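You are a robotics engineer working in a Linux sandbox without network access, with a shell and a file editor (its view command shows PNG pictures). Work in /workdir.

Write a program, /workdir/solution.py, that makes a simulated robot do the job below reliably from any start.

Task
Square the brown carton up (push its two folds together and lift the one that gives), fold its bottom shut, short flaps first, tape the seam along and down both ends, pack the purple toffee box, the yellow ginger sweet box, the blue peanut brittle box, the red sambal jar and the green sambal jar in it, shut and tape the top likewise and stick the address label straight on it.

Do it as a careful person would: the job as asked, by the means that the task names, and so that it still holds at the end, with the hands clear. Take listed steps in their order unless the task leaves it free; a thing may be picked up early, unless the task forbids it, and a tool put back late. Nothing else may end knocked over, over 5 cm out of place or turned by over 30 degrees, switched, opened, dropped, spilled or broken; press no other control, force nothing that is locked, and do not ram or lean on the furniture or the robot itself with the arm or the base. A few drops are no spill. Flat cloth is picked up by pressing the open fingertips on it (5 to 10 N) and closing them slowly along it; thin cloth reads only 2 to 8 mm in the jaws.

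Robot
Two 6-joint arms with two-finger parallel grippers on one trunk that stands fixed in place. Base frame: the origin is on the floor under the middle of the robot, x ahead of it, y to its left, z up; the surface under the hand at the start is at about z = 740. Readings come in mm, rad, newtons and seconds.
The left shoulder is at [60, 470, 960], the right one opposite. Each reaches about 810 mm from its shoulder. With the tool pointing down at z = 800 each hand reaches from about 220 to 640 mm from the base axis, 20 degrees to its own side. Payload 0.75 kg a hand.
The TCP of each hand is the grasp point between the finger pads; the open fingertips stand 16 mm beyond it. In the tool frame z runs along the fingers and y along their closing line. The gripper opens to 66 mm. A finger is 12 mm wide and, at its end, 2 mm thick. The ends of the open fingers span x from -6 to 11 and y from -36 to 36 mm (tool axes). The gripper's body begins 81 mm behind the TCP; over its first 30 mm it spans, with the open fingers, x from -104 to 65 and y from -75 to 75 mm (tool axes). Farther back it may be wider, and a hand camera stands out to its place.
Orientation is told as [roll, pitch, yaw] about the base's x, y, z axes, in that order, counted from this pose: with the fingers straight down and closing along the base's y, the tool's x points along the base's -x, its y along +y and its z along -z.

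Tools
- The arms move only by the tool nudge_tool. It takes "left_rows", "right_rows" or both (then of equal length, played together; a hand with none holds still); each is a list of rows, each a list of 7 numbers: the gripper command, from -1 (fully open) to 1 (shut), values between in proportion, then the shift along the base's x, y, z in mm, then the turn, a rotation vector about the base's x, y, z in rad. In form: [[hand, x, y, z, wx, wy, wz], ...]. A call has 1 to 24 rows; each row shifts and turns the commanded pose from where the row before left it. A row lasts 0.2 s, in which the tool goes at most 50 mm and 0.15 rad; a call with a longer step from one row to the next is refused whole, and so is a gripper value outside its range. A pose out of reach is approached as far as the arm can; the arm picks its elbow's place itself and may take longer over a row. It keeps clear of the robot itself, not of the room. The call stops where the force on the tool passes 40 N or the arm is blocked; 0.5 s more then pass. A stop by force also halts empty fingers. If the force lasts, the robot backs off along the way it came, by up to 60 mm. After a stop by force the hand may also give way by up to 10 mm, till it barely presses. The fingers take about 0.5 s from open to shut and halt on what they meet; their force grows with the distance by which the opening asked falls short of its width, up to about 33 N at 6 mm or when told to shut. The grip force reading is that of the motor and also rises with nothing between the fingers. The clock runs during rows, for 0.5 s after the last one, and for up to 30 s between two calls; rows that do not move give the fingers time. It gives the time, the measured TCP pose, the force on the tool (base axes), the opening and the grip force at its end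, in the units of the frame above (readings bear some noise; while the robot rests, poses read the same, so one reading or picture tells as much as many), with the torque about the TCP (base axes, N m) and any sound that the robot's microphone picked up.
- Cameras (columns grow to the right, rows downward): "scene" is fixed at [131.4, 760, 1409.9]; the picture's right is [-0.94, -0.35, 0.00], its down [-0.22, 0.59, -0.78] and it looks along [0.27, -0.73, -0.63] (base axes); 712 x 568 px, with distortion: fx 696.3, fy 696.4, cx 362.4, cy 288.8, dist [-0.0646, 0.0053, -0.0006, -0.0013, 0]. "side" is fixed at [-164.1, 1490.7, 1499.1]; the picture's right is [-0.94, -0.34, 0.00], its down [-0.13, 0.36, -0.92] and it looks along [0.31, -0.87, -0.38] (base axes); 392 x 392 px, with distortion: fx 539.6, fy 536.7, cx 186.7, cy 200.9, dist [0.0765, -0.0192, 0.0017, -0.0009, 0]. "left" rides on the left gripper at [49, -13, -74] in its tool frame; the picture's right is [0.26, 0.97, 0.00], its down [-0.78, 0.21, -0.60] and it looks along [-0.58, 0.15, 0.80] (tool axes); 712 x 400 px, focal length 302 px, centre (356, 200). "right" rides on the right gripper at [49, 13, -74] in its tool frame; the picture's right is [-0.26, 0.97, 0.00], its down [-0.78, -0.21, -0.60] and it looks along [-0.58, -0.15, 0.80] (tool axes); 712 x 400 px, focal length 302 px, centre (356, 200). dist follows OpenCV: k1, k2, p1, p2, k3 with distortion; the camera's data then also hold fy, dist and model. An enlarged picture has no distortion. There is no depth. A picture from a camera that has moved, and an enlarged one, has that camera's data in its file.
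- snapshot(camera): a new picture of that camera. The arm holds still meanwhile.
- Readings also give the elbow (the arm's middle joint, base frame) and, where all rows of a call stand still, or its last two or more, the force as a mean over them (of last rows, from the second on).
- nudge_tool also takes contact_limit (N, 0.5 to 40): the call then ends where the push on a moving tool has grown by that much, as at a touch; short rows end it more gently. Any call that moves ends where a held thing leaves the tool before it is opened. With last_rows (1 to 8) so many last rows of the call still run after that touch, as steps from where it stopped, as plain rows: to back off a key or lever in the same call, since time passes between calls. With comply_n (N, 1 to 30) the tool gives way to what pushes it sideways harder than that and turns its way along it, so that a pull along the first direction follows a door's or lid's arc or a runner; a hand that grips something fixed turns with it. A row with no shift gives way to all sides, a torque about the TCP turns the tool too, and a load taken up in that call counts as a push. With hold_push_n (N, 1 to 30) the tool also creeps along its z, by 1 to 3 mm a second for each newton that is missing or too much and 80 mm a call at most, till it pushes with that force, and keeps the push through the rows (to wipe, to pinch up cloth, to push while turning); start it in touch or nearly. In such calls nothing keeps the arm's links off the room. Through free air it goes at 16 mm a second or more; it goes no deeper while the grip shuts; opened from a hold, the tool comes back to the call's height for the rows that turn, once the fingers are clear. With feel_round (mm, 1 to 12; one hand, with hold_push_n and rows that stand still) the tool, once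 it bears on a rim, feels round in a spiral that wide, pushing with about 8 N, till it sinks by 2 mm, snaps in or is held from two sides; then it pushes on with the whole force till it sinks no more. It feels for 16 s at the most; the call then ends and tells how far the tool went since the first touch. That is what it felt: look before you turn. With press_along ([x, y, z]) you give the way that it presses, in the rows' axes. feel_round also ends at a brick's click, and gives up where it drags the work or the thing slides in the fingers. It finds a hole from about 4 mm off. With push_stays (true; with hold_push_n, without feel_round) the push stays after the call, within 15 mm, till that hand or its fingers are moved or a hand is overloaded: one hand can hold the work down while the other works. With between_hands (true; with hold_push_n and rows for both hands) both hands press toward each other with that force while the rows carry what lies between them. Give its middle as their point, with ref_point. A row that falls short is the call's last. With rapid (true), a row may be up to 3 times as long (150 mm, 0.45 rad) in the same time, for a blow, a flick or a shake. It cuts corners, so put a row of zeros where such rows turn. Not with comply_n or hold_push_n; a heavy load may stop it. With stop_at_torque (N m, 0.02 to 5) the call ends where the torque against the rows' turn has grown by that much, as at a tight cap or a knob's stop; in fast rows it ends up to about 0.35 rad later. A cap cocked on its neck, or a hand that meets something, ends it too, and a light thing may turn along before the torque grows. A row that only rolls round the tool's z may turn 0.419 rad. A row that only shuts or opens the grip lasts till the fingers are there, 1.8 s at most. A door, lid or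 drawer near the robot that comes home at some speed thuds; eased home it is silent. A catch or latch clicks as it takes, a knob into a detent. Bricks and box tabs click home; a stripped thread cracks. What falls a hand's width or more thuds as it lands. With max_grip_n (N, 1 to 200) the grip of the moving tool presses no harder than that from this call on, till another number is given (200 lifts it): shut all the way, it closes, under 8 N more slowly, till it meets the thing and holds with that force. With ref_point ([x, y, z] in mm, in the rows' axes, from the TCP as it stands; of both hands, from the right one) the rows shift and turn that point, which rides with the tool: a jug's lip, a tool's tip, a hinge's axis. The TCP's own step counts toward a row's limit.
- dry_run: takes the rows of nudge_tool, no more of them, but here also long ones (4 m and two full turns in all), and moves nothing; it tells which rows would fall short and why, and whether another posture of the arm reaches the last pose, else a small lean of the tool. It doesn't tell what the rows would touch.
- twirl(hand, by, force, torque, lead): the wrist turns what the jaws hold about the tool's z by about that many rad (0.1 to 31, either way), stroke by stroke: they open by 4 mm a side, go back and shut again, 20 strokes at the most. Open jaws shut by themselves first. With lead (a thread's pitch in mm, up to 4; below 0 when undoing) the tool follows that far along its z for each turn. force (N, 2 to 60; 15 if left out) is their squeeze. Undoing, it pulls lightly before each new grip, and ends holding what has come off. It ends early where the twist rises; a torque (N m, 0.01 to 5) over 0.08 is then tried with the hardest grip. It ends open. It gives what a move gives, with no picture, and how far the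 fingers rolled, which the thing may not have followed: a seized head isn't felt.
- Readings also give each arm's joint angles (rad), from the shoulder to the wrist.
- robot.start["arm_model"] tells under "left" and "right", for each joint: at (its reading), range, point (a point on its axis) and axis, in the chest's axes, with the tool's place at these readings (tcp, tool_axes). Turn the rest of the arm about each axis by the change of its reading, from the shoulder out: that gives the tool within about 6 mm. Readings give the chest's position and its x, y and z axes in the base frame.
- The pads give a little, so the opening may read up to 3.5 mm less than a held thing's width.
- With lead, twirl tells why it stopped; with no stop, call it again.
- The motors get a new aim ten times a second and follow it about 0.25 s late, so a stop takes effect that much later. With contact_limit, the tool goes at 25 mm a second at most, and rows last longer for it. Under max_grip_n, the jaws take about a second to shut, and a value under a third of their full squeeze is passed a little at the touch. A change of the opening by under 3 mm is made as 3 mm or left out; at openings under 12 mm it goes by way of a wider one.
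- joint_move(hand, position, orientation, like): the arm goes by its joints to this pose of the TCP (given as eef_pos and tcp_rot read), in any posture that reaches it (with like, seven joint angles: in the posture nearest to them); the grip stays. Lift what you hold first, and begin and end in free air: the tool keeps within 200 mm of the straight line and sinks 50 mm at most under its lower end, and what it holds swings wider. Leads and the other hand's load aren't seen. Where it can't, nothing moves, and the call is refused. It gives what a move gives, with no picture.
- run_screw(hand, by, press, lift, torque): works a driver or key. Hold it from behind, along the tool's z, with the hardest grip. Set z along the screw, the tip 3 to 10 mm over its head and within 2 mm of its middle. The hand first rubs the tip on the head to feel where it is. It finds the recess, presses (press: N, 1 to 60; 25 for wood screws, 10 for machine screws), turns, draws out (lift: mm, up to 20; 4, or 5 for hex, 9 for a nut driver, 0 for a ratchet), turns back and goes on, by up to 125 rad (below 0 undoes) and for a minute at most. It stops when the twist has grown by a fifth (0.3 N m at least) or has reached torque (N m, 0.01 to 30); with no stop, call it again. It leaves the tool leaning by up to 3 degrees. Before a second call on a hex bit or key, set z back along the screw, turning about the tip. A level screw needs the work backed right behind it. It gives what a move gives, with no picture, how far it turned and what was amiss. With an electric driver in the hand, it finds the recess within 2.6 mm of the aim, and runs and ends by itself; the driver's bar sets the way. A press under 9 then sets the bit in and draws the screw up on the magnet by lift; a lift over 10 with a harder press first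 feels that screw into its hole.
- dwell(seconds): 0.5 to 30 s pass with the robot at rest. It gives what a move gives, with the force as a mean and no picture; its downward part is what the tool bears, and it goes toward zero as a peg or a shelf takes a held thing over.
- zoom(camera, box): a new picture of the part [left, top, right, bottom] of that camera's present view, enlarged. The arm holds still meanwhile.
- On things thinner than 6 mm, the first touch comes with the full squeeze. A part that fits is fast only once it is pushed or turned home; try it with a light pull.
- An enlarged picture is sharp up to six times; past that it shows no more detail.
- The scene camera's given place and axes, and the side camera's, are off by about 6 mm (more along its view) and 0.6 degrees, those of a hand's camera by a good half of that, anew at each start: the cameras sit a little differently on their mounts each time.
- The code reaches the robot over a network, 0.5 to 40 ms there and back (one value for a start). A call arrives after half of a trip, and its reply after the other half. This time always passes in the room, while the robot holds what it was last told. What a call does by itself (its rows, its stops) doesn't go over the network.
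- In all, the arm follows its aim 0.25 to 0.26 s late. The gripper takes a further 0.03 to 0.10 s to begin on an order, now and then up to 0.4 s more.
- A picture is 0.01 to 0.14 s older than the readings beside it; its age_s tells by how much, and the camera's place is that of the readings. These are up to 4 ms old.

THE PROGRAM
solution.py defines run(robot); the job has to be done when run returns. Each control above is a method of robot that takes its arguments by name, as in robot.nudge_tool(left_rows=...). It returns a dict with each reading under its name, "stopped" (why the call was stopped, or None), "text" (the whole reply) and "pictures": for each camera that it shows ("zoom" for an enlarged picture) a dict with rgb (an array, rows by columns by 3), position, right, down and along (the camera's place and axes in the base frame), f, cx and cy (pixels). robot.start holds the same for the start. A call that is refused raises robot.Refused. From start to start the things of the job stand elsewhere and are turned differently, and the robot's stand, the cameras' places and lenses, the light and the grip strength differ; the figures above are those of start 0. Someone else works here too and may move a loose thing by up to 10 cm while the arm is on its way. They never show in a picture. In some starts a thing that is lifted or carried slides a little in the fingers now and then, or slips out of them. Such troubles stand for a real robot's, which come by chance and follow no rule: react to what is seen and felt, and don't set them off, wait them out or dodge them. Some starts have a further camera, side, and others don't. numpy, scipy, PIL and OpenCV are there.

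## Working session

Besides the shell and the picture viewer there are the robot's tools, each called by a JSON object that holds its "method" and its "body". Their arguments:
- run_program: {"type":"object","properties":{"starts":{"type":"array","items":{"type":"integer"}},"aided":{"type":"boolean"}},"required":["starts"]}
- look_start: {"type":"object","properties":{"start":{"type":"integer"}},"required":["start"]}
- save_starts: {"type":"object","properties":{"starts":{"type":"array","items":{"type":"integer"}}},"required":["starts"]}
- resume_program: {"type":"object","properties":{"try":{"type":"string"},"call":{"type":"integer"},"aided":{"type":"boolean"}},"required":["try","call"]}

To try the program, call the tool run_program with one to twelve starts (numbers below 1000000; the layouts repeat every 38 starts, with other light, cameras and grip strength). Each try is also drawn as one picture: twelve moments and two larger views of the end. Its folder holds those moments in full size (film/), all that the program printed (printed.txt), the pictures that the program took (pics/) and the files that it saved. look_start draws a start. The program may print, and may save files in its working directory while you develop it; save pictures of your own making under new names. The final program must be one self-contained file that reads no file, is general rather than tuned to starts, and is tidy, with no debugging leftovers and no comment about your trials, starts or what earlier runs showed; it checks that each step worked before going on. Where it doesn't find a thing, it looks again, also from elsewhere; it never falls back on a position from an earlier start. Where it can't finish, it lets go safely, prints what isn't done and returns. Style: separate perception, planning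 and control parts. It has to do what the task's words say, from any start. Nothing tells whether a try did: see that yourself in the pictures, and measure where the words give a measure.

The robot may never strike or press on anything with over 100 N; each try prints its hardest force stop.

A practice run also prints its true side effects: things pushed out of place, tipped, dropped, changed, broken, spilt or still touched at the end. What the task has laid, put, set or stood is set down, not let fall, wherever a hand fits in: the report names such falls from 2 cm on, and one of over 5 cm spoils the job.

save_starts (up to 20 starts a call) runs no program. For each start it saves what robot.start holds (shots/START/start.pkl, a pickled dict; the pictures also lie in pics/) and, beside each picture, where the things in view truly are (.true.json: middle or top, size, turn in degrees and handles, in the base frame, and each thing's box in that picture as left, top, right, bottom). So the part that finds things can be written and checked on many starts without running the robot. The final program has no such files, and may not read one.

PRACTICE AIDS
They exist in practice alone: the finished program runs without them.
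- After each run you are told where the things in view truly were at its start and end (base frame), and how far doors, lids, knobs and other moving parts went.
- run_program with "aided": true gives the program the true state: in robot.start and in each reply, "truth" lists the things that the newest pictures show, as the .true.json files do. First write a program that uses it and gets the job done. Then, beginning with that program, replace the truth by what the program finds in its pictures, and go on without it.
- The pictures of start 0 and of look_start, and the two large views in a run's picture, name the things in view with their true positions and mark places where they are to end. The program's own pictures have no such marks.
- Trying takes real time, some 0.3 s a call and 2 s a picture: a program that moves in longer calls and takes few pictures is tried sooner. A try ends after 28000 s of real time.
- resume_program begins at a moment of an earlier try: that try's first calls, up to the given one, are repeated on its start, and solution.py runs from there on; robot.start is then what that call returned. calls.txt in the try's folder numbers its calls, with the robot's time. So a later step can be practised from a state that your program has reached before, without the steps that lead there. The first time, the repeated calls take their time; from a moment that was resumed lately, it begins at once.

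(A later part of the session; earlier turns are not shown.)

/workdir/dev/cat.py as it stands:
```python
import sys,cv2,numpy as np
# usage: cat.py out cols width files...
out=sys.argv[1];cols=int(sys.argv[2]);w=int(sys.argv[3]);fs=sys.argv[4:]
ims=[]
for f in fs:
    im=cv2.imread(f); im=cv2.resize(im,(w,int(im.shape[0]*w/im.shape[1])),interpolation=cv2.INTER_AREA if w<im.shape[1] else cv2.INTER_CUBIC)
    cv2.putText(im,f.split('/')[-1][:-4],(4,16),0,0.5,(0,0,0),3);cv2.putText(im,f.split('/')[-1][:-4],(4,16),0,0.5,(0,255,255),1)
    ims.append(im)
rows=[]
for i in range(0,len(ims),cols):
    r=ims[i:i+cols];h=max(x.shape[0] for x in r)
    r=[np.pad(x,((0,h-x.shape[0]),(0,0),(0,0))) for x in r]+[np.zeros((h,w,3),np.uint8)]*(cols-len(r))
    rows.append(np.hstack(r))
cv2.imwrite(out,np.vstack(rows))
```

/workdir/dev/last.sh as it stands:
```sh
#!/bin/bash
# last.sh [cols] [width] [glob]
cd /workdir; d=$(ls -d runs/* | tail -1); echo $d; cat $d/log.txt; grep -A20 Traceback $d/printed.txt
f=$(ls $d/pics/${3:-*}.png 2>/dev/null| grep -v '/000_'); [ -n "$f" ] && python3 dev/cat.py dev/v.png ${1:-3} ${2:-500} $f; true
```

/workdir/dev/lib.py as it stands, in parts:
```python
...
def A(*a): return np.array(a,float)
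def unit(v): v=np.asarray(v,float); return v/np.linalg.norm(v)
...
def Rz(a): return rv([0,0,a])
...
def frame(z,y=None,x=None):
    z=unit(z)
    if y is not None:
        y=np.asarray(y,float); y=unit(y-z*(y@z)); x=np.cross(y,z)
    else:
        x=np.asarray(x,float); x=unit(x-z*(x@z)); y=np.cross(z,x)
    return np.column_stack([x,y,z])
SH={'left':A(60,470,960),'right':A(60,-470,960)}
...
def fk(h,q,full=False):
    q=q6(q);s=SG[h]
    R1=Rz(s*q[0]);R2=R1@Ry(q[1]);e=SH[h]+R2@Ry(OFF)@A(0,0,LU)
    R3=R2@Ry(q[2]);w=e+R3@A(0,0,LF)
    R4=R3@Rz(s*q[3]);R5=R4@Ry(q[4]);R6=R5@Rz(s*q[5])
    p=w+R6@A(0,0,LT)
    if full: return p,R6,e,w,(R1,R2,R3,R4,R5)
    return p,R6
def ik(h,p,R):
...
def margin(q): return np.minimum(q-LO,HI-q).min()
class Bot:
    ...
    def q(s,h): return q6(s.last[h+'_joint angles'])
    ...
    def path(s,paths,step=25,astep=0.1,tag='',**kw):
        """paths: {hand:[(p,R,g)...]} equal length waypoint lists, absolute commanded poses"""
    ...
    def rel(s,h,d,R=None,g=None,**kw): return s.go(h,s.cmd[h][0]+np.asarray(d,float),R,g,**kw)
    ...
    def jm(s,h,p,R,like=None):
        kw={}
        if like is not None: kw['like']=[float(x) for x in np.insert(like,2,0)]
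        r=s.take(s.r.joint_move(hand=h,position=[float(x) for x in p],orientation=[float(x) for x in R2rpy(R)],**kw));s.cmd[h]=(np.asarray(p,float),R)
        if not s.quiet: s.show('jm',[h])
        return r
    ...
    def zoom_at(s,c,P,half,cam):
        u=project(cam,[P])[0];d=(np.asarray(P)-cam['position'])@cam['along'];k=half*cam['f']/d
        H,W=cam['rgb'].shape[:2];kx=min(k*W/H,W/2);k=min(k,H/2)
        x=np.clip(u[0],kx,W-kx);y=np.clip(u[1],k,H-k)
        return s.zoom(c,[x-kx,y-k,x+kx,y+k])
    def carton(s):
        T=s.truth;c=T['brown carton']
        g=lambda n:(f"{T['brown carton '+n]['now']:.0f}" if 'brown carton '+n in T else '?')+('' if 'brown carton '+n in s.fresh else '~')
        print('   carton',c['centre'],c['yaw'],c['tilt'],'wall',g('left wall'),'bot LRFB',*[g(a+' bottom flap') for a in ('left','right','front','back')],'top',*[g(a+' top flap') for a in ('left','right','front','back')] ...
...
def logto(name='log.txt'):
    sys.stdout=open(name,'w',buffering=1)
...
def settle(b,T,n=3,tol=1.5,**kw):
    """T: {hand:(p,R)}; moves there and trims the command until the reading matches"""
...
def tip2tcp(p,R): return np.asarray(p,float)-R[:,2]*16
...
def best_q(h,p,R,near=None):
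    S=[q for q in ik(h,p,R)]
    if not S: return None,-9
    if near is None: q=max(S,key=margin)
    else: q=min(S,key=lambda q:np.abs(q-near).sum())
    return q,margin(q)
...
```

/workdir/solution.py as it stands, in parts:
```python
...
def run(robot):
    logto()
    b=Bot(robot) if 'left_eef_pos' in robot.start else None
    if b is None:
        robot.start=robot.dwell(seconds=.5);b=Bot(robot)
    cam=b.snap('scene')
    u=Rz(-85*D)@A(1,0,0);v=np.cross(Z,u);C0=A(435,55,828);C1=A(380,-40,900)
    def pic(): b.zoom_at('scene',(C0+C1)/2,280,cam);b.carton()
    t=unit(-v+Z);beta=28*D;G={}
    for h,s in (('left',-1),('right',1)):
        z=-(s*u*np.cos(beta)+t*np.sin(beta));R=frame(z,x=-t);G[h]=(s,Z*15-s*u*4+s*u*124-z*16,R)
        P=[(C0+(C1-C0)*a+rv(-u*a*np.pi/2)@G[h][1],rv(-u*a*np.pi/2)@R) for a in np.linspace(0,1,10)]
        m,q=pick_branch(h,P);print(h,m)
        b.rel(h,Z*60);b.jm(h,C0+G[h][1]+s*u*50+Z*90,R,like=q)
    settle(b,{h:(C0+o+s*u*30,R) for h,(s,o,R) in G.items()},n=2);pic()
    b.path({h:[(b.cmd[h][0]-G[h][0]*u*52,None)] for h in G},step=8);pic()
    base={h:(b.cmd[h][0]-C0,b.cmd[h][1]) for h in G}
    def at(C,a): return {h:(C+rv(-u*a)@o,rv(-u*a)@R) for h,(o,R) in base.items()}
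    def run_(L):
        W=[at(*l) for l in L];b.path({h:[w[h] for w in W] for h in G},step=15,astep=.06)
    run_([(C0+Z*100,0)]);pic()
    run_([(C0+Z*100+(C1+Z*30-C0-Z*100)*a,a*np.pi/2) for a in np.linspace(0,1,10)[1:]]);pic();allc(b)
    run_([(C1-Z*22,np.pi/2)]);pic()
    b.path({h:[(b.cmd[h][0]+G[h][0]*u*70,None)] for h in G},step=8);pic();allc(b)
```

{"method": "resume_program", "body": {"try": "016_start3", "call": 31, "aided": true}}

```text
start 3: the program crashed; ended at 45 s after 5 calls; force stops 0; side effects: none; picture: runs/017_start3/film.png
truly, at the start (base frame, mm): brown carton middle [414.0, -7.0, 742.0], turned -85.0 degrees; purple toffee box middle [335.0, 192.0, 756.0], turned -92.0 degrees; brown carton inside top [370.0, -11.0, 828.0], turned -85.0 degrees; yellow ginger sweet box middle [447.0, 317.0, 755.0], turned -151.0 degrees; blue peanut brittle box middle [524.0, 213.0, 757.0], turned 12.0 degrees; red sambal jar middle [260.0, 163.0, 770.0], turned -19.0 degrees; green sambal jar middle [258.0, 315.0, 770.0], turned 127.0 degrees; address label middle [623.0, -304.0, 815.0], turned -113.0 degrees; brown carton front bottom flap middle [321.0, -16.0, 742.0], turned to 0.0 degrees (shut 90.0, open 0.0); brown carton left bottom flap middle [321.0, 20.0, 749.0], turned to 0.0 degrees (shut 90.0, open 0.0); brown carton back bottom flap middle [337.0, -185.0, 752.0], turned to 0.0 degrees (shut 90.0, open 0.0); brown carton left wall middle [411.0, 28.0, 749.0], turned to 2.0 degrees (shut 90.0, open 0.0); brown carton back wall middle [430.0, -176.0, 752.0], turned to 178.0 degrees (shut 90.0, open 0.0); brown carton right bottom flap middle [344.0, -219.0, 745.0], turned to -0.0 degrees (shut 90.0, open 0.0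); brown carton right wall middle [433.0, -211.0, 745.0], turned to 2.0 degrees (shut 90.0, open 0.0); brown carton front top flap middle [507.0, 2.0, 742.0], turned to 0.0 degrees (shut 90.0, open 0.0)
truly, at the end (base frame, mm): brown carton middle [434.0, 68.0, 742.0], turned -85.0 degrees; purple toffee box middle [324.0, 254.0, 756.0], turned -82.0 degrees; brown carton inside top [390.0, 64.0, 828.0], turned -85.0 degrees; yellow ginger sweet box middle [447.0, 317.0, 755.0], turned -151.0 degrees; blue peanut brittle box middle [529.0, 245.0, 757.0], turned 3.0 degrees; red sambal jar middle [255.0, 170.0, 770.0], turned -13.0 degrees; green sambal jar middle [258.0, 315.0, 770.0], turned 127.0 degrees; address label middle [623.0, -304.0, 815.0], turned -113.0 degrees; brown carton left wall middle [424.0, 176.0, 828.0], turned to 81.3 degrees (shut 90.0, open 0.0); brown carton left bottom flap middle [334.0, 167.0, 828.0], turned to 1.3 degrees (shut 90.0, open 0.0); brown carton left top flap middle [514.0, 184.0, 828.0], turned to 1.3 degrees (shut 90.0, open 0.0); brown carton back wall middle [436.0, 42.0, 914.0], turned to 98.7 degrees (shut 90.0, open 0.0); brown carton right wall middle [446.0, -66.0, 827.0], turned to 81.3 degrees (shut 90.0, open 0.0); brown carton back bottom flap middle [343.0, 34.0, 914.0], turned to 0.0 degrees (shut 90.0, open 0.0); brown carton right bottom flap middle [357.0, -73.0, 827.0], turned to 1.5 degrees (shut 90.0, open 0.0); brown carton back top flap middle [530.0, 51.0, 914.0], turned to -0.0 degrees (shut 90.0, open 0.0)
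truly, parts that move: brown carton front bottom flap turns from 90 (shut) to 0 (open) degrees: 0 at the start, 0 to 1.1 on the way, 0 at the end; brown carton left bottom flap turns from 90 (shut) to 0 (open) degrees: 0 at the start, 0 to 1.6 on the way, 1.3 at the end; brown carton back bottom flap turns from 90 (shut) to 0 (open) degrees: 0 at the start, 0 to 0 on the way, 0 at the end; brown carton left wall turns from 90 (shut) to 0 (open) degrees: 2 at the start, 2 to 135 on the way, 81.3 at the end; brown carton back wall turns from 90 (shut) to 0 (open) degrees: 178 at the start, 45 to 178 on the way, 98.7 at the end; brown carton right bottom flap turns from 90 (shut) to 0 (open) degrees: -0 at the start, -0 to 2.1 on the way, 1.5 at the end; brown carton right wall turns from 90 (shut) to 0 (open) degrees: 2 at the start, 2 to 135 on the way, 81.3 at the end; brown carton front top flap turns from 90 (shut) to 0 (open) degrees: 0 at the start, 0 to 0 on the way, 0 at the end
Traceback (most recent call last):
  File "solution.py", line 16, in run
    b.rel(h,Z*60);b.jm(h,C0+G[h][1]+s*u*50+Z*90,R,like=q)
                  ~~~~^^^^^^^^^^^^^^^^^^^^^^^^^^^^^^^^^^^
  File "/workdir/dev/lib.py", line 106, in jm
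    r=s.take(s.r.joint_move(hand=h,position=[float(x) for x in p],orientation=[float(x) for x in R2rpy(R)],**kw));s.cmd[h]=(np.asarray(p,float),R)
             ~~~~~~~~~~~~~~^^^^^^^^^^^^^^^^^^^^^^^^^^^^^^^^^^^^^^^^^^^^^^^^^^^^^^^^^^^^^^^^^^^^^^^^^^^^^^^^^^^^^
Refused: it found no way there; nothing moved
```

```bash
cd /workdir; dev/last.sh 3 420 '*zoom' | cut -c1-250
```

```text
runs/017_start3
left 0.64
 t=40.7 | l p=[380.7 248.7 989.7] dp=[-1.1  0.  -6.1] dR=[0.2 0.7 0. ] F=[ 0.3  1.1 -2. ] w=66.0/0
jm t=43.7 | l p=[413.  236.6 935.7] dp=[-0.7 -1.4 -2.6] dR=[ 0.4 -0.  -0.1] F=[ 0.3 -0.9  1. ] w=66.0/0
right 0.37
 t=44.8 | r p=[ 429.7 -161.4 1021.9] dp=[-1.  -1.3 -4.8] dR=[-0.3  0.4  0.2] F=[ 0.8  0.1 -1.8] w=66.0/0
Traceback (most recent call last):
  File "solution.py", line 16, in run
    b.rel(h,Z*60);b.jm(h,C0+G[h][1]+s*u*50+Z*90,R,like=q)
                  ~~~~^^^^^^^^^^^^^^^^^^^^^^^^^^^^^^^^^^^
  File "/workdir/dev/lib.py", line 106, in jm
    r=s.take(s.r.joint_move(hand=h,position=[float(x) for x in p],orientation=[float(x) for x in R2rpy(R)],**kw));s.cmd[h]=(np.asarray(p,float),R)
             ~~~~~~~~~~~~~~^^^^^^^^^^^^^^^^^^^^^^^^^^^^^^^^^^^^^^^^^^^^^^^^^^^^^^^^^^^^^^^^^^^^^^^^^^^^^^^^^^^^^
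Refused: it found no way there; nothing moved
```

View /workdir/dev/v.png

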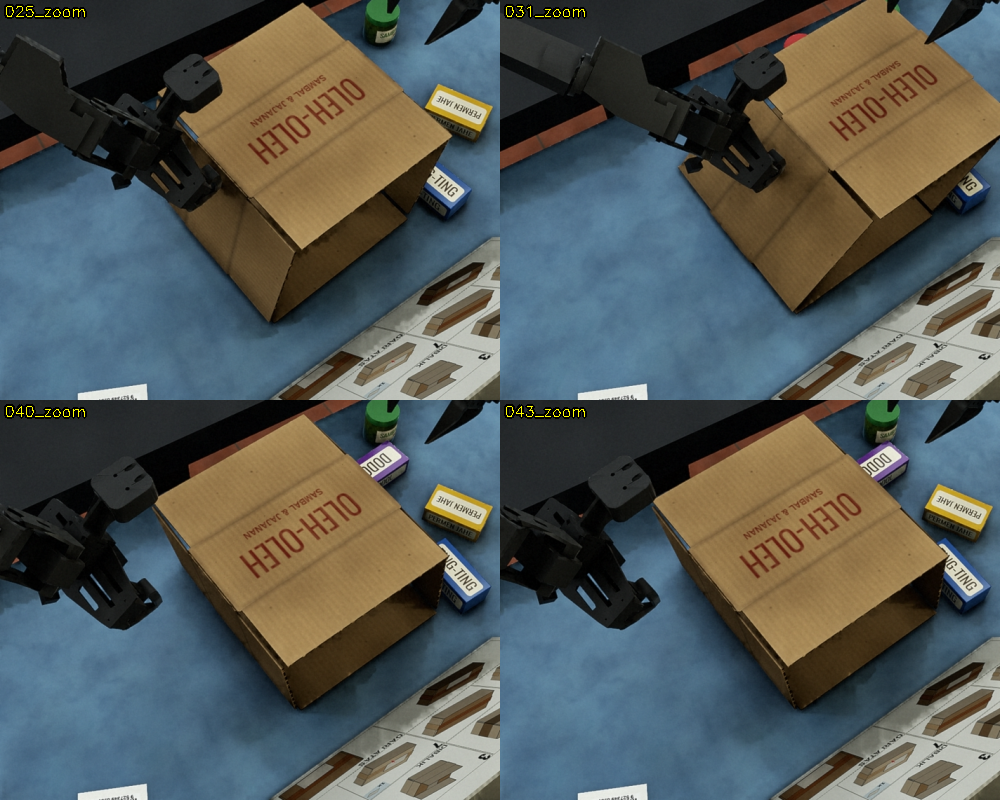

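```bash
cd /workdir; cat >> dev/lib.py <<'E'
def jgo(b,T,**kw):
    """T {hand:(p,R)}: straight line for the wrist centre, wrist joints interpolated (branch 0)"""
    P={}
    for h,(p,R) in T.items():
        q0=best_q(h,*b.cmd[h],near=b.q(h))[0]
        if q0 is None: q0=b.q(h)
        q1=ik(h,p,R)[0 if q0[4]>0 else 1]
        if margin(q1)<0: print('!!margin',h,q1)
        P[h]=(q0,q1,b.cmd[h][0],p)
    n=max(int(np.abs(q1-q0).max()/.1)+1 for q0,q1,_,_ in P.values());W={}
    for h,(q0,q1,p0,p1) in P.items():
        W[h]=[(p0+(p1-p0)*a,fk(h,q0+(q1-q0)*a)[1]) for a in np.linspace(0,1,n+1)[1:]]
    return b.path(W,**{**dict(step=45,astep=.14),**kw})
def boot(robot):
    logto()
    if 'left_eef_pos' not in robot.start: robot.start=robot.dwell(seconds=.5)
    return Bot(robot)
E
python3 - <<'E'
s=open('/workdir/solution.py').read()
a=s.index("    logto()");e=s.index("    cam=b.snap")
s=s[:a]+"    b=boot(robot)\n"+s[e:]
s=s.replace("R=frame(z,x=-t)","R=frame(z,x=t)").replace("b.jm(h,C0+G[h][1]+s*u*50+Z*90,R,like=q)","jgo(b,{h:(C0+G[h][1]+s*u*60+Z*90,R)})")
open('/workdir/solution.py','w').write(s)
E
```

```text
(no output)
```

{"method": "resume_program", "body": {"try": "016_start3", "call": 31, "aided": true}}

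```text
start 3: the program ran to its end; ended at 71 s after 21 calls; force stops 0; side effects: paket back is still touched; picture: runs/018_start3/film.png
truly, at the start (base frame, mm): brown carton middle [414.0, -7.0, 742.0], turned -85.0 degrees; purple toffee box middle [335.0, 192.0, 756.0], turned -92.0 degrees; brown carton inside top [370.0, -11.0, 828.0], turned -85.0 degrees; yellow ginger sweet box middle [447.0, 317.0, 755.0], turned -151.0 degrees; blue peanut brittle box middle [524.0, 213.0, 757.0], turned 12.0 degrees; red sambal jar middle [260.0, 163.0, 770.0], turned -19.0 degrees; green sambal jar middle [258.0, 315.0, 770.0], turned 127.0 degrees; address label middle [623.0, -304.0, 815.0], turned -113.0 degrees; brown carton front bottom flap middle [321.0, -16.0, 742.0], turned to 0.0 degrees (shut 90.0, open 0.0); brown carton left bottom flap middle [321.0, 20.0, 749.0], turned to 0.0 degrees (shut 90.0, open 0.0); brown carton back bottom flap middle [337.0, -185.0, 752.0], turned to 0.0 degrees (shut 90.0, open 0.0); brown carton left wall middle [411.0, 28.0, 749.0], turned to 2.0 degrees (shut 90.0, open 0.0); brown carton back wall middle [430.0, -176.0, 752.0], turned to 178.0 degrees (shut 90.0, open 0.0); brown carton right bottom flap middle [344.0, -219.0, 745.0], turned to -0.0 degrees (shut 90.0, open 0.0); brown carton right wall middle [433.0, -211.0, 745.0], turned to 2.0 degrees (shut 90.0, open 0.0); brown carton front top flap middle [507.0, 2.0, 742.0], turned to 0.0 degrees (shut 90.0, open 0.0)
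truly, at the end (base frame, mm): brown carton middle [409.0, -11.0, 742.0], turned -80.0 degrees; purple toffee box middle [324.0, 254.0, 756.0], turned -82.0 degrees; brown carton inside top [365.0, -19.0, 828.0], turned -80.0 degrees; yellow ginger sweet box middle [447.0, 317.0, 755.0], turned -151.0 degrees; blue peanut brittle box middle [529.0, 245.0, 757.0], turned 3.0 degrees; red sambal jar middle [255.0, 170.0, 770.0], turned -13.0 degrees; green sambal jar middle [258.0, 315.0, 770.0], turned 127.0 degrees; address label middle [623.0, -304.0, 815.0], turned -113.0 degrees; brown carton back bottom flap middle [343.0, -171.0, 833.0], turned to 0.3 degrees (shut 90.0, open 0.0); brown carton back wall middle [436.0, -154.0, 833.0], turned to 149.0 degrees (shut 90.0, open 0.0); brown carton right bottom flap middle [356.0, -218.0, 787.0], turned to 1.2 degrees (shut 90.0, open 0.0); brown carton right wall middle [444.0, -202.0, 786.0], turned to 31.0 degrees (shut 90.0, open 0.0); brown carton left wall middle [401.0, 36.0, 789.0], turned to 31.0 degrees (shut 90.0, open 0.0); brown carton back top flap middle [528.0, -137.0, 833.0], turned to 0.2 degrees (shut 90.0, open 0.0); brown carton left top flap middle [489.0, 52.0, 788.0], turned to 1.2 degrees (shut 90.0, open 0.0); brown carton right top flap middle [533.0, -185.0, 786.0], turned to -0.0 degrees (shut 90.0, open 0.0)
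truly, parts that move: brown carton front bottom flap turns from 90 (shut) to 0 (open) degrees: 0 at the start, 0 to 0 on the way, 0 at the end; brown carton left bottom flap turns from 90 (shut) to 0 (open) degrees: 0 at the start, 0 to 1.3 on the way, 1.3 at the end; brown carton back bottom flap turns from 90 (shut) to 0 (open) degrees: 0 at the start, 0 to 0.3 on the way, 0.3 at the end; brown carton left wall turns from 90 (shut) to 0 (open) degrees: 2 at the start, 2 to 131.4 on the way, 31 at the end; brown carton back wall turns from 90 (shut) to 0 (open) degrees: 178 at the start, 48.6 to 178 on the way, 149 at the end; brown carton right bottom flap turns from 90 (shut) to 0 (open) degrees: -0 at the start, -0 to 1.5 on the way, 1.2 at the end; brown carton right wall turns from 90 (shut) to 0 (open) degrees: 2 at the start, 2 to 131.4 on the way, 31 at the end; brown carton front top flap turns from 90 (shut) to 0 (open) degrees: 0 at the start, 0 to 0 on the way, 0 at the end
```

```bash
cd /workdir; dev/last.sh 3 420 '*zoom' | cut -c1-250
```

```text
runs/018_start3
left 0.66
 t=40.7 | l p=[380.7 248.7 989.7] dp=[-1.1  0.  -6.1] dR=[0.2 0.7 0. ] F=[ 0.3  1.1 -2. ] w=66.0/0
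 t=47.1 | l p=[416.7 250.5 944.6] dp=[3.9 2.6 6.3] dR=[ 1.7  0.6 -0.2] F=[0.9 0.5 0.9] w=66.0/0
right 0.58
 t=48.3 | r p=[ 430.3 -161.3 1022.8] dp=[-0.4 -1.2 -3.9] dR=[-0.3  0.4  0.2] F=[-1.  -0.1 -1.2] w=66.0/0
 t=54.5 | r p=[ 447.8 -143.2  945.7] dp=[ 1.2 -4.3  7.4] dR=[-2.8  0.1  0.9] F=[ 2.3 -0.8 -0.2] w=66.0/0
 t=55.8 | l p=[414.  221.7 850.8] dp=[-1.4  3.7  2.5] dR=[ 1.9  1.9 -0. ] F=[-1.8  0.   0.8] w=66.0/0 | r p=[ 440.8 -114.9  855.1] dp=[-3.2 -5.9  6.8] dR=[-3.1  0.8  0.7] F=[-1.5 -1.2  0.4] w=66.0/0
 t=56.5 | l p=[415.6 218.5 848.2] dp=[-1.1  3.8  2.1] dR=[ 2.1  1.7 -0.3] F=[-0.8  1.2  1.7] w=66.0/0 | r p=[ 444.8 -110.1  848.8] dp=[-2.1 -6.5  6.6] dR=[-2.9  0.8  0.7] F=[-2.2 -1.5  1.1] w=66.0/0
   carton [434.0, 68.0, 742.0] -85.0 0 wall 81 bot LRFB 1 2 ?~ 0 top 1 0 ?~ -0
 t=58.5 | l p=[424.3 174.3 845.4] dp=[ 3.1 11.4 -0.7] dR=[2.6 1.6 0.8] F=[-1.9  1.6  0.9] w=66.0/0 | r p=[448.8 -67.  846.7] dp=[  6.4 -15.2   4.5] dR=[-3.1  0.7 -0.6] F=[-2.6 -2.3  1.7] w=66.0/0
   carton [452.0, 48.0, 794.0] -94.0 26 wall 131 bot LRFB 1 1 0 0 top 1 0 ?~ -0~
 t=60.5 | l p=[422.3 169.5 937.1] dp=[ 1.1  6.6 -9. ] dR=[2.4 2.4 0.1] F=[-1.   1.8 -1.9] w=66.0/0 | r p=[442.  -58.5 934.1] dp=[-0.4 -6.7 -8.1] dR=[-3.5  1.6  0.7] F=[ 0.  -2.3 -0.6] w=66.0/0
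   carton [444.0, 40.0, 804.0] -92.0 31 wall 131 bot LRFB 1 1 0~ 0 top 1 0 ?~ -0~
 t=66.9 | l p=[389.5  75.2 933.4] dp=[ 1.   5.3 -0.9] dR=[ 0.7  0.7 -1.2] F=[-2.8  1.5  0. ] w=66.0/0 | r p=[ 402.  -147.9  941.8] dp=[-1.5 -2.5  9.8] dR=[0.1 0.  1.9] F=[-2.  -0.6  2.4] w=66.0/0
   carton [416.0, -52.0, 742.0] -80.0 0 wall 59 bot LRFB 1 1 0~ 0 top 1 0~ ?~ 0
        [416.0, -52.0, 742.0]  
       left wall [402.0, 24.0, 817.0] 58.6 [-0.98, -0.18, 0.0]
       left bottom flap [314.0, 8.0, 817.0] 1.3 [0.09, -0.51, 0.85]
       right wall [446.0, -215.0, 815.0] 58.6 [-0.98, -0.18, 0.0]
       right bottom flap [357.0, -230.0, 816.0] 1.2 [-0.09, 0.51, -0.85]
       left top flap [491.0, 40.0, 817.0] 1.2 [-0.09, 0.51, -0.85]
       back wall [432.0, -139.0, 891.0] 121.4 [-0.98, -0.18, 0.0]
       back bottom flap [339.0, -156.0, 890.0] 0.3 [0.18, -0.98, 0.0]
       back top flap [524.0, -122.0, 890.0] 0.2 [-0.18, 0.98, 0.0]
       inside [372.0, -60.0, 828.0]  
 t=68.3 | l p=[390.8  73.4 887. ] dp=[2.3 3.5 4.7] dR=[ 0.2  0.8 -1.3] F=[0.4 0.6 1.4] w=66.0/0 | r p=[ 403.7 -148.2  893.3] dp=[ 0.2 -2.8 13.3] dR=[0.1 0.2 2.1] F=[0.  0.3 0.6] w=66.0/0
   carton [409.0, -11.0, 742.0] -80.0 0 wall 35 bot LRFB 1 1 0~ 0 top 1 -0~ ?~ 0
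 t=70.7 | l p=[382.5 139.8 877.7] dp=[ 0.1  0.2 -4.6] dR=[ 0.4  1.8 -1.2] F=[ 2.5 -1.3 -0.8] w=66.0/0 | r p=[ 408.2 -215.2  883.8] dp=[-1.4 -0.1  3.8] dR=[-0.   1.5  1.9] F=[ 2.5  1.1 -0.9] w=66.0/0
   carton [409.0, -11.0, 742.0] -80.0 0 wall 31 bot LRFB 1~ 1 0~ 0 top 1 -0 ?~ 0
        [409.0, -11.0, 742.0]  
       left wall [401.0, 36.0, 789.0] 31.0 [-0.98, -0.18, 0.0]
       right wall [444.0, -202.0, 786.0] 31.0 [-0.98, -0.18, 0.0]
       right bottom flap [356.0, -218.0, 787.0] 1.2 [-0.16, 0.84, -0.51]
       left top flap [489.0, 52.0, 788.0] 1.2 [-0.16, 0.84, -0.51]
       right top flap [533.0, -185.0, 786.0] -0.0 [0.16, -0.84, 0.51]
       back wall [436.0, -154.0, 833.0] 149.0 [-0.98, -0.18, 0.0]
       back bottom flap [343.0, -171.0, 833.0] 0.3 [0.18, -0.98, 0.0]
       back top flap [528.0, -137.0, 833.0] 0.2 [-0.18, 0.98, 0.0]
       inside [365.0, -19.0, 828.0]  
```

View /workdir/dev/v.png

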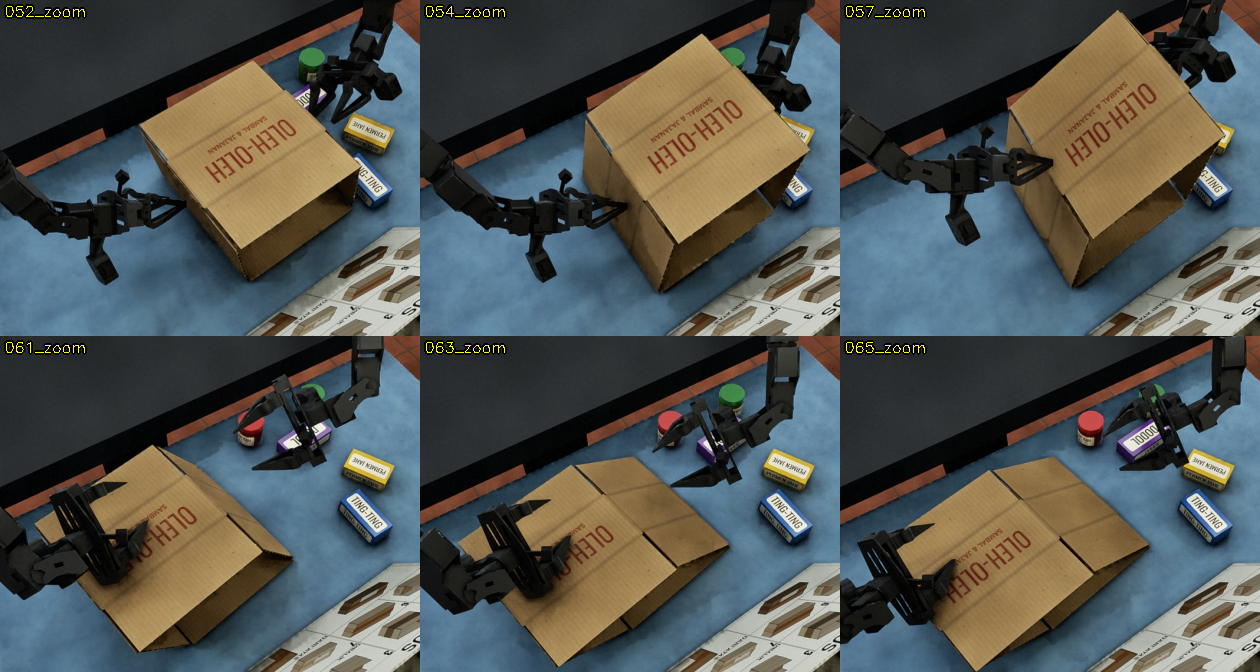

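```bash
cd /workdir; cat > solution.py <<'E'
import sys;sys.path.insert(0,'/workdir/dev')
from lib import *
def run(robot):
    b=boot(robot);cam=robot.start['pictures']['scene']
    c=b.truth['brown carton'];C=A(*c['centre']);u=Rz(c['yaw']*D)@A(1,0,0);v=np.cross(Z,u)
    def pic(): b.zoom_at('scene',C+u*40+Z*60,260,cam);b.carton()
    el,er=52*D,56*D
    RL=frame(u*np.cos(el)-Z*np.sin(el),x=-u);RR=frame(-u*np.cos(er)-Z*np.sin(er),x=-v)
    low=RR[:,1]*np.sign(RR[:,1]@u)*33
    L=C-u*133;L[2]=745;Rr=C+u*300;Rr[2]=745
    b.quiet=True
    jgo(b,{'left':(tip2tcp(L+Z*90,RL),RL),'right':(tip2tcp(Rr+Z*90,RR)-low,RR)})
    settle(b,{'left':(tip2tcp(L+Z*25,RL),RL),'right':(tip2tcp(Rr+Z*25,RR)-low,RR)},n=1)
    b.quiet=False
    for h in SH: b.rel(h,-Z*45,step=5,contact_limit=5)
    b.path({'left':[(b.cmd['left'][0]+u*22-Z*2,None)],'right':[(b.cmd['right'][0]-u*25,None)]},step=5);pic()
    def tip(t):
        t=t*D;d=min(8+30*t/(45*D),38)
        return u*(170*np.cos(t)-d/np.tan(max(t,er)))+Z*(170*np.sin(t)-d)
    t0=2
    for th in (15,30,45,60,75,78,92,106,120,134,146):
        if th==78:
            b.rel('left',-u*30+Z*50);b.rel('left',-u*130+Z*130)
        ts=np.linspace(t0,th,6);m=(t0+th)/2*D;t0=th;p=b.cmd['right'][0]
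        pa=-(u*np.cos(min(m,95*D))+Z*np.sin(min(m,95*D)))
        b.path({'right':[(p+tip(t)-tip(ts[0]),None) for t in ts[1:]]},hold_push_n=10 if th<100 else 6,press_along=list(pa));b.cmd['right']=(b.p('right'),b.R('right'));b.carton()
        if th in (30,60,92,120,146):pic()
    for th in (130,115,100):
        b.rel('right',tip(th)-tip(t0)+Z*8);t0=th;b.carton()
    b.rel('right',u*40+Z*70);pic()
E
sed -i "s/o+=f\" | {h\[0\]} p=/o+=f\" | {h[0]} p=/" dev/lib.py
```

```text
(no output)
```

{"method": "run_program", "body": {"starts": [3], "aided": true}}

```text
start 3: the program ran to its end; ended at 37 s after 31 calls; force stops 0; side effects: none; picture: runs/019_start3/film.png
truly, at the start (base frame, mm): brown carton middle [414.0, -7.0, 742.0], turned -85.0 degrees; purple toffee box middle [335.0, 192.0, 756.0], turned -92.0 degrees; brown carton inside top [370.0, -11.0, 828.0], turned -85.0 degrees; yellow ginger sweet box middle [447.0, 317.0, 755.0], turned -151.0 degrees; blue peanut brittle box middle [524.0, 213.0, 757.0], turned 12.0 degrees; red sambal jar middle [260.0, 163.0, 770.0], turned -19.0 degrees; green sambal jar middle [258.0, 315.0, 770.0], turned 127.0 degrees; address label middle [623.0, -304.0, 815.0], turned -113.0 degrees; brown carton front bottom flap middle [321.0, -16.0, 742.0], turned to 0.0 degrees (shut 90.0, open 0.0); brown carton left bottom flap middle [321.0, 20.0, 749.0], turned to 0.0 degrees (shut 90.0, open 0.0); brown carton back bottom flap middle [337.0, -185.0, 752.0], turned to 0.0 degrees (shut 90.0, open 0.0); brown carton left wall middle [411.0, 28.0, 749.0], turned to 2.0 degrees (shut 90.0, open 0.0); brown carton back wall middle [430.0, -176.0, 752.0], turned to 178.0 degrees (shut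 90.0, open 0.0); brown carton right bottom flap middle [344.0, -219.0, 745.0], turned to -0.0 degrees (shut 90.0, open 0.0); brown carton right wall middle [433.0, -211.0, 745.0], turned to 2.0 degrees (shut 90.0, open 0.0); brown carton front top flap middle [507.0, 2.0, 742.0], turned to 0.0 degrees (shut 90.0, open 0.0)
truly, at the end (base frame, mm): brown carton middle [434.0, 118.0, 742.0], turned -83.0 degrees; purple toffee box middle [322.0, 275.0, 756.0], turned -83.0 degrees; brown carton inside top [389.0, 112.0, 828.0], turned -83.0 degrees; yellow ginger sweet box middle [447.0, 317.0, 755.0], turned -151.0 degrees; blue peanut brittle box middle [523.0, 274.0, 757.0], turned 9.0 degrees; red sambal jar middle [255.0, 183.0, 770.0], turned -13.0 degrees; green sambal jar middle [258.0, 315.0, 770.0], turned 127.0 degrees; address label middle [623.0, -304.0, 815.0], turned -113.0 degrees; brown carton right wall middle [459.0, -86.0, 745.0], turned to 2.0 degrees (shut 90.0, open 0.0); brown carton back wall middle [454.0, -51.0, 752.0], turned to 178.0 degrees (shut 90.0, open 0.0); brown carton right bottom flap middle [369.0, -97.0, 745.0], turned to 0.0 degrees (shut 90.0, open 0.0); brown carton back bottom flap middle [361.0, -62.0, 751.0], turned to 0.3 degrees (shut 90.0, open 0.0); brown carton right top flap middle [548.0, -75.0, 745.0], turned to 0.0 degrees (shut 90.0, open 0.0); brown carton back top flap middle [548.0, -39.0, 751.0], turned to 0.3 degrees (shut 90.0, open 0.0); brown carton left wall middle [429.0, 153.0, 749.0], turned to 2.0 degrees (shut 90.0, open 0.0); brown carton left bottom flap middle [340.0, 142.0, 748.0], turned to 0.2 degrees (shut 90.0, open 0.0)
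truly, parts that move: brown carton front bottom flap turns from 90 (shut) to 0 (open) degrees: 0 at the start, 0 to 0.1 on the way, 0.1 at the end; brown carton left bottom flap turns from 90 (shut) to 0 (open) degrees: 0 at the start, 0 to 0.3 on the way, 0.2 at the end; brown carton back bottom flap turns from 90 (shut) to 0 (open) degrees: 0 at the start, 0 to 0.4 on the way, 0.3 at the end; brown carton left wall turns from 90 (shut) to 0 (open) degrees: 2 at the start, 2 to 2 on the way, 2 at the end; brown carton back wall turns from 90 (shut) to 0 (open) degrees: 178 at the start, 178 to 178 on the way, 178 at the end; brown carton right bottom flap turns from 90 (shut) to 0 (open) degrees: -0 at the start, -0 to -0 on the way, 0 at the end; brown carton right wall turns from 90 (shut) to 0 (open) degrees: 2 at the start, 2 to 2 on the way, 2 at the end; brown carton front top flap turns from 90 (shut) to 0 (open) degrees: 0 at the start, 0 to 0.3 on the way, 0.3 at the end
```

```bash
cd /workdir; dev/last.sh 4 330 '*zoom' | cut -c1-200 | sed 's/ bot LRFB.*//' | uniq
```

```text
runs/019_start3
 t=9.4 | l p=[400.8 138.  770.2] dp=[-0.6  5.5 35.8] dR=[-0.1  1.8  0.1] F=[ 1.4  0.  -1.2] w=66.0/0 ## stopped in row 4 (left hand): TOUCH
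 t=11.4 | r p=[ 436.  -288.   777.6] dp=[-5.7  1.  28. ] dR=[ 1.3  0.2 -0.8] F=[0.7 0.7 3.7] w=65.3/0 ## stopped in row 8 (right hand): TOUCH
 t=13.0 | l p=[402.4 118.8 770.4] dp=[-0.3  2.7  2.2] dR=[ 0.2  0.  -0.2] F=[-1.6  1.1  0.6] w=66.0/0 | r p=[ 429.1 -264.8  778.1] dp=[-4.7 -1.7  0.5] dR=[-0.4  0.2  0.6] F=[-2.5 -0.3  1. ] w=66.0/0
   carton [413.0, 4.0, 742.0] -85.0 0 wall 2
 t=14.5 | r p=[ 426.1 -237.1  794.2] dp=[ -6.7  14.5 -12.8] dR=[-0.8  1.5  0.1] F=[ 0.1 -0.3 -1.7] w=66.0/0
   carton [411.0, 33.0, 744.0] -86.0 1 wall 2
 t=16.0 | r p=[ 430.8 -214.5  811.5] dp=[  6.8  -1.  -13.7] dR=[-1.1  0.2 -1.6] F=[-0.1 -8.4 -2.8] w=66.0/0
   carton [413.0, 54.0, 749.0] -85.0 4 wall 2
 t=17.6 | r p=[ 439.6 -197.7  830. ] dp=[ 11.7 -16.8  -6.7] dR=[-1.2  0.2 -1.7] F=[  0.3 -16.3  -2.7] w=66.0/0
   carton [424.0, 68.0, 755.0] -85.0 6 wall 2
 t=19.3 | r p=[ 455.5 -190.1  850.9] dp=[ 18.6 -23.8  -6.1] dR=[-1.3 -0.6 -1.7] F=[2.3 0.4 0.3] w=66.0/0 ## stopped in row 5 (right hand): the arm was blocked (hand on something outside); the commande
   carton [429.0, 74.0, 760.0] -83.0 9 wall 2
   carton [429.0, 73.0, 759.0] -83.0 8 wall 2
 t=20.9 | r p=[ 449.8 -156.3  848.8] dp=[ -3.2   4.7 -19.1] dR=[ 0.1  0.3 -0.1] F=[-1.6 -1.9  0.5] w=66.0/0
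   carton [429.0, 72.0, 742.0] -83.0 0 wall 2
 t=22.0 | l p=[419.  159.3 821.8] dp=[18.9 13.3  3.6] dR=[ 0.1 -0.5  2.3] F=[ 2.5 -1.5 -1.2] w=66.0/0
 t=24.1 | l p=[407.1 288.1 952.6] dp=[18.3 12.6  4.4] dR=[-0.5 -0.1  2.4] F=[ 0.3 -0.1 -2.2] w=66.0/0
 t=25.6 | r p=[ 449.7 -145.8  829.9] dp=[  0.5   4.  -21. ] dR=[-0.2  0.  -0.3] F=[-2.1 -1.   1.3] w=66.0/0
   carton [429.0, 72.0, 742.0] -83.0 0 wall 2~
 t=27.1 | r p=[ 445.9 -112.7  812. ] dp=[ -1.    1.3 -21.5] dR=[ 0.1 -0.3  0.4] F=[-2.3 -2.1  0.4] w=66.0/0
   carton [429.0, 72.0, 742.0] -83.0 0 wall 2~
 t=28.7 | r p=[443.9 -83.2 789.8] dp=[  0.7  -1.7 -15.7] dR=[ 0.   0.1 -0.1] F=[-2.6 -1.7  1.3] w=66.0/0
   carton [429.0, 72.0, 743.0] -83.0 1 wall 2~
 t=30.2 | r p=[456.8 -60.8 788.7] dp=[15.3 -4.6 15.1] dR=[ 1.3 -1.3 -1.5] F=[-3.7 -7.6 17.1] w=65.7/0
   carton [438.0, 95.0, 746.0] -82.0 2 wall 2~
 t=31.8 | r p=[460.7 -40.8 789. ] dp=[ 5.5  1.7 25.2] dR=[ 0.5 -0.7 -0.3] F=[-3.9 -9.  19.2] w=65.3/0
   carton [441.0, 116.0, 746.0] -81.0 2 wall 2~
 t=33.3 | r p=[461.8 -36.1 789.1] dp=[ 1.4  1.5 27.3] dR=[-0.  -0.1 -0.1] F=[ -3.3 -10.1  20.1] w=65.3/0
   carton [441.0, 120.0, 746.0] -81.0 2 wall 2~
 t=34.2 | r p=[441.3 -36.2 796.8] dp=[-21.1   7.1 -35.5] dR=[-2.2  2.4  1.7] F=[ 2.7  1.4 -1.6] w=66.0/0
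   carton [434.0, 118.0, 742.0] -83.0 0 wall 2
 t=35.2 | r p=[442.6 -56.6 829.6] dp=[-21.9   9.9 -34.5] dR=[-2.1  2.6  1.6] F=[ 3.2  1.8 -1.7] w=66.0/0
   carton [434.0, 118.0, 742.0] -83.0 0 wall 2~
 t=36.1 | r p=[445.7 -88.2 851.5] dp=[-21.5   9.4 -34. ] dR=[-2.1  2.5  1.7] F=[ 2.2  2.6 -1.2] w=66.0/0
   carton [434.0, 118.0, 742.0] -83.0 0 wall 2
 t=37.4 | r p=[ 449.3 -125.8  923. ] dp=[-21.4  11.7 -32.5] dR=[-1.8  2.5  2.2] F=[ 2.7  2.3 -0.2] w=66.0/0
   carton [434.0, 118.0, 742.0] -83.0 0 wall 2
```

View /workdir/dev/v.png

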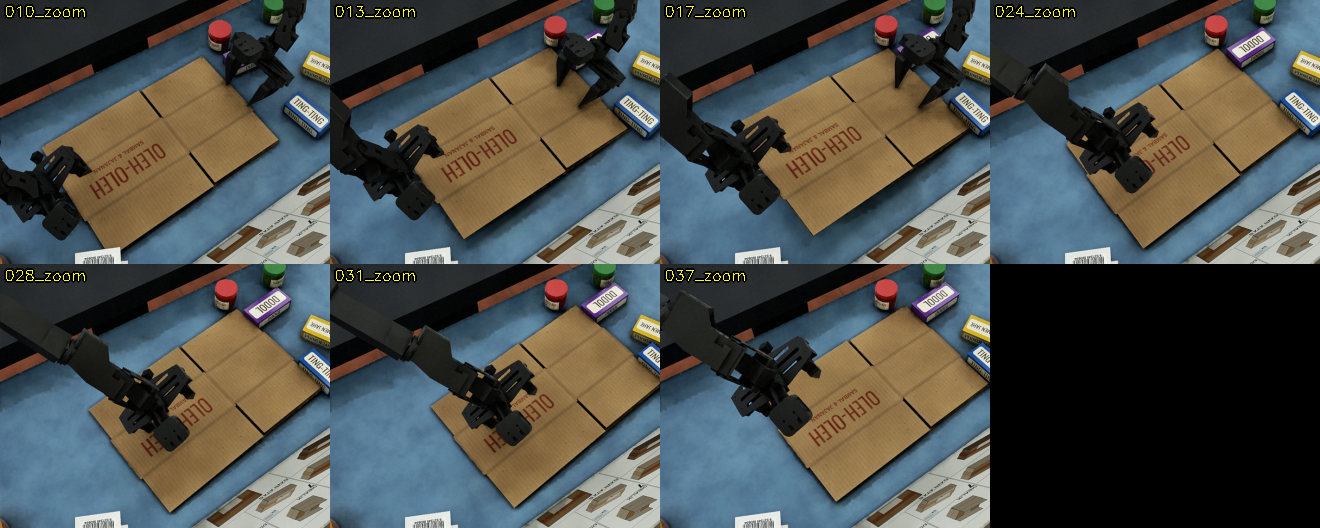

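```bash
cd /workdir; cat >> dev/lib.py <<'E'
def press(b,hs,d,N,n=8,**kw):
    hs=[hs] if isinstance(hs,str) else hs
    r=b.path({h:[(None,None)]*n for h in hs},hold_push_n=N,press_along=[float(x) for x in unit(d)],**kw)
    for h in hs: b.cmd[h]=(b.p(h),b.cmd[h][1])
    return r
E
sed -i "s/    for h in SH: b.rel(h,-Z\*45,step=5,contact_limit=5)/    for h in SH: print(press(b,h,-Z,5,12)['text'][-300:])/" solution.py
```

```text
(no output)
```

{"method": "run_program", "body": {"starts": [3], "aided": true}}

```text
start 3: the program ran to its end; ended at 40 s after 31 calls; force stops 0; side effects: none; picture: runs/020_start3/film.png
truly, at the start (base frame, mm): brown carton middle [414.0, -7.0, 742.0], turned -85.0 degrees; purple toffee box middle [335.0, 192.0, 756.0], turned -92.0 degrees; brown carton inside top [370.0, -11.0, 828.0], turned -85.0 degrees; yellow ginger sweet box middle [447.0, 317.0, 755.0], turned -151.0 degrees; blue peanut brittle box middle [524.0, 213.0, 757.0], turned 12.0 degrees; red sambal jar middle [260.0, 163.0, 770.0], turned -19.0 degrees; green sambal jar middle [258.0, 315.0, 770.0], turned 127.0 degrees; address label middle [623.0, -304.0, 815.0], turned -113.0 degrees; brown carton front bottom flap middle [321.0, -16.0, 742.0], turned to 0.0 degrees (shut 90.0, open 0.0); brown carton left bottom flap middle [321.0, 20.0, 749.0], turned to 0.0 degrees (shut 90.0, open 0.0); brown carton back bottom flap middle [337.0, -185.0, 752.0], turned to 0.0 degrees (shut 90.0, open 0.0); brown carton left wall middle [411.0, 28.0, 749.0], turned to 2.0 degrees (shut 90.0, open 0.0); brown carton back wall middle [430.0, -176.0, 752.0], turned to 178.0 degrees (shut 90.0, open 0.0); brown carton right bottom flap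 middle [344.0, -219.0, 745.0], turned to -0.0 degrees (shut 90.0, open 0.0); brown carton right wall middle [433.0, -211.0, 745.0], turned to 2.0 degrees (shut 90.0, open 0.0); brown carton front top flap middle [507.0, 2.0, 742.0], turned to 0.0 degrees (shut 90.0, open 0.0)
truly, at the end (base frame, mm): brown carton middle [414.0, 175.0, 742.0], turned -83.0 degrees; purple toffee box middle [334.0, 371.0, 756.0], turned -86.0 degrees; brown carton inside top [369.0, 170.0, 829.0], turned -83.0 degrees; yellow ginger sweet box middle [445.0, 375.0, 755.0], turned -140.0 degrees; blue peanut brittle box middle [535.0, 358.0, 757.0], turned 5.0 degrees; red sambal jar middle [251.0, 173.0, 770.0], turned -13.0 degrees; green sambal jar middle [258.0, 315.0, 770.0], turned 127.0 degrees; address label middle [623.0, -304.0, 815.0], turned -113.0 degrees; brown carton left wall middle [410.0, 210.0, 749.0], turned to 2.0 degrees (shut 90.0, open 0.0); brown carton left bottom flap middle [320.0, 199.0, 749.0], turned to -0.4 degrees (shut 90.0, open 0.0); brown carton right wall middle [437.0, -29.0, 745.0], turned to 2.0 degrees (shut 90.0, open 0.0); brown carton back wall middle [433.0, 6.0, 752.0], turned to 178.0 degrees (shut 90.0, open 0.0); brown carton right bottom flap middle [348.0, -39.0, 745.0], turned to 0.0 degrees (shut 90.0, open 0.0); brown carton left top flap middle [499.0, 220.0, 748.0], turned to 0.4 degrees (shut 90.0, open 0.0); brown carton back bottom flap middle [340.0, -5.0, 751.0], turned to 0.3 degrees (shut 90.0, open 0.0); brown carton front bottom flap middle [321.0, 164.0, 742.0], turned to 0.4 degrees (shut 90.0, open 0.0)
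truly, parts that move: brown carton front bottom flap turns from 90 (shut) to 0 (open) degrees: 0 at the start, -0.2 to 0.4 on the way, 0.4 at the end; brown carton left bottom flap turns from 90 (shut) to 0 (open) degrees: 0 at the start, -2.9 to 0.3 on the way, -0.4 at the end; brown carton back bottom flap turns from 90 (shut) to 0 (open) degrees: 0 at the start, 0 to 0.3 on the way, 0.3 at the end; brown carton left wall turns from 90 (shut) to 0 (open) degrees: 2 at the start, 2 to 2 on the way, 2 at the end; brown carton back wall turns from 90 (shut) to 0 (open) degrees: 178 at the start, 178 to 178 on the way, 178 at the end; brown carton right bottom flap turns from 90 (shut) to 0 (open) degrees: -0 at the start, -0 to -0 on the way, 0 at the end; brown carton right wall turns from 90 (shut) to 0 (open) degrees: 2 at the start, 2 to 2 on the way, 2 at the end; brown carton front top flap turns from 90 (shut) to 0 (open) degrees: 0 at the start, 0 to 0 on the way, 0 at the end
```

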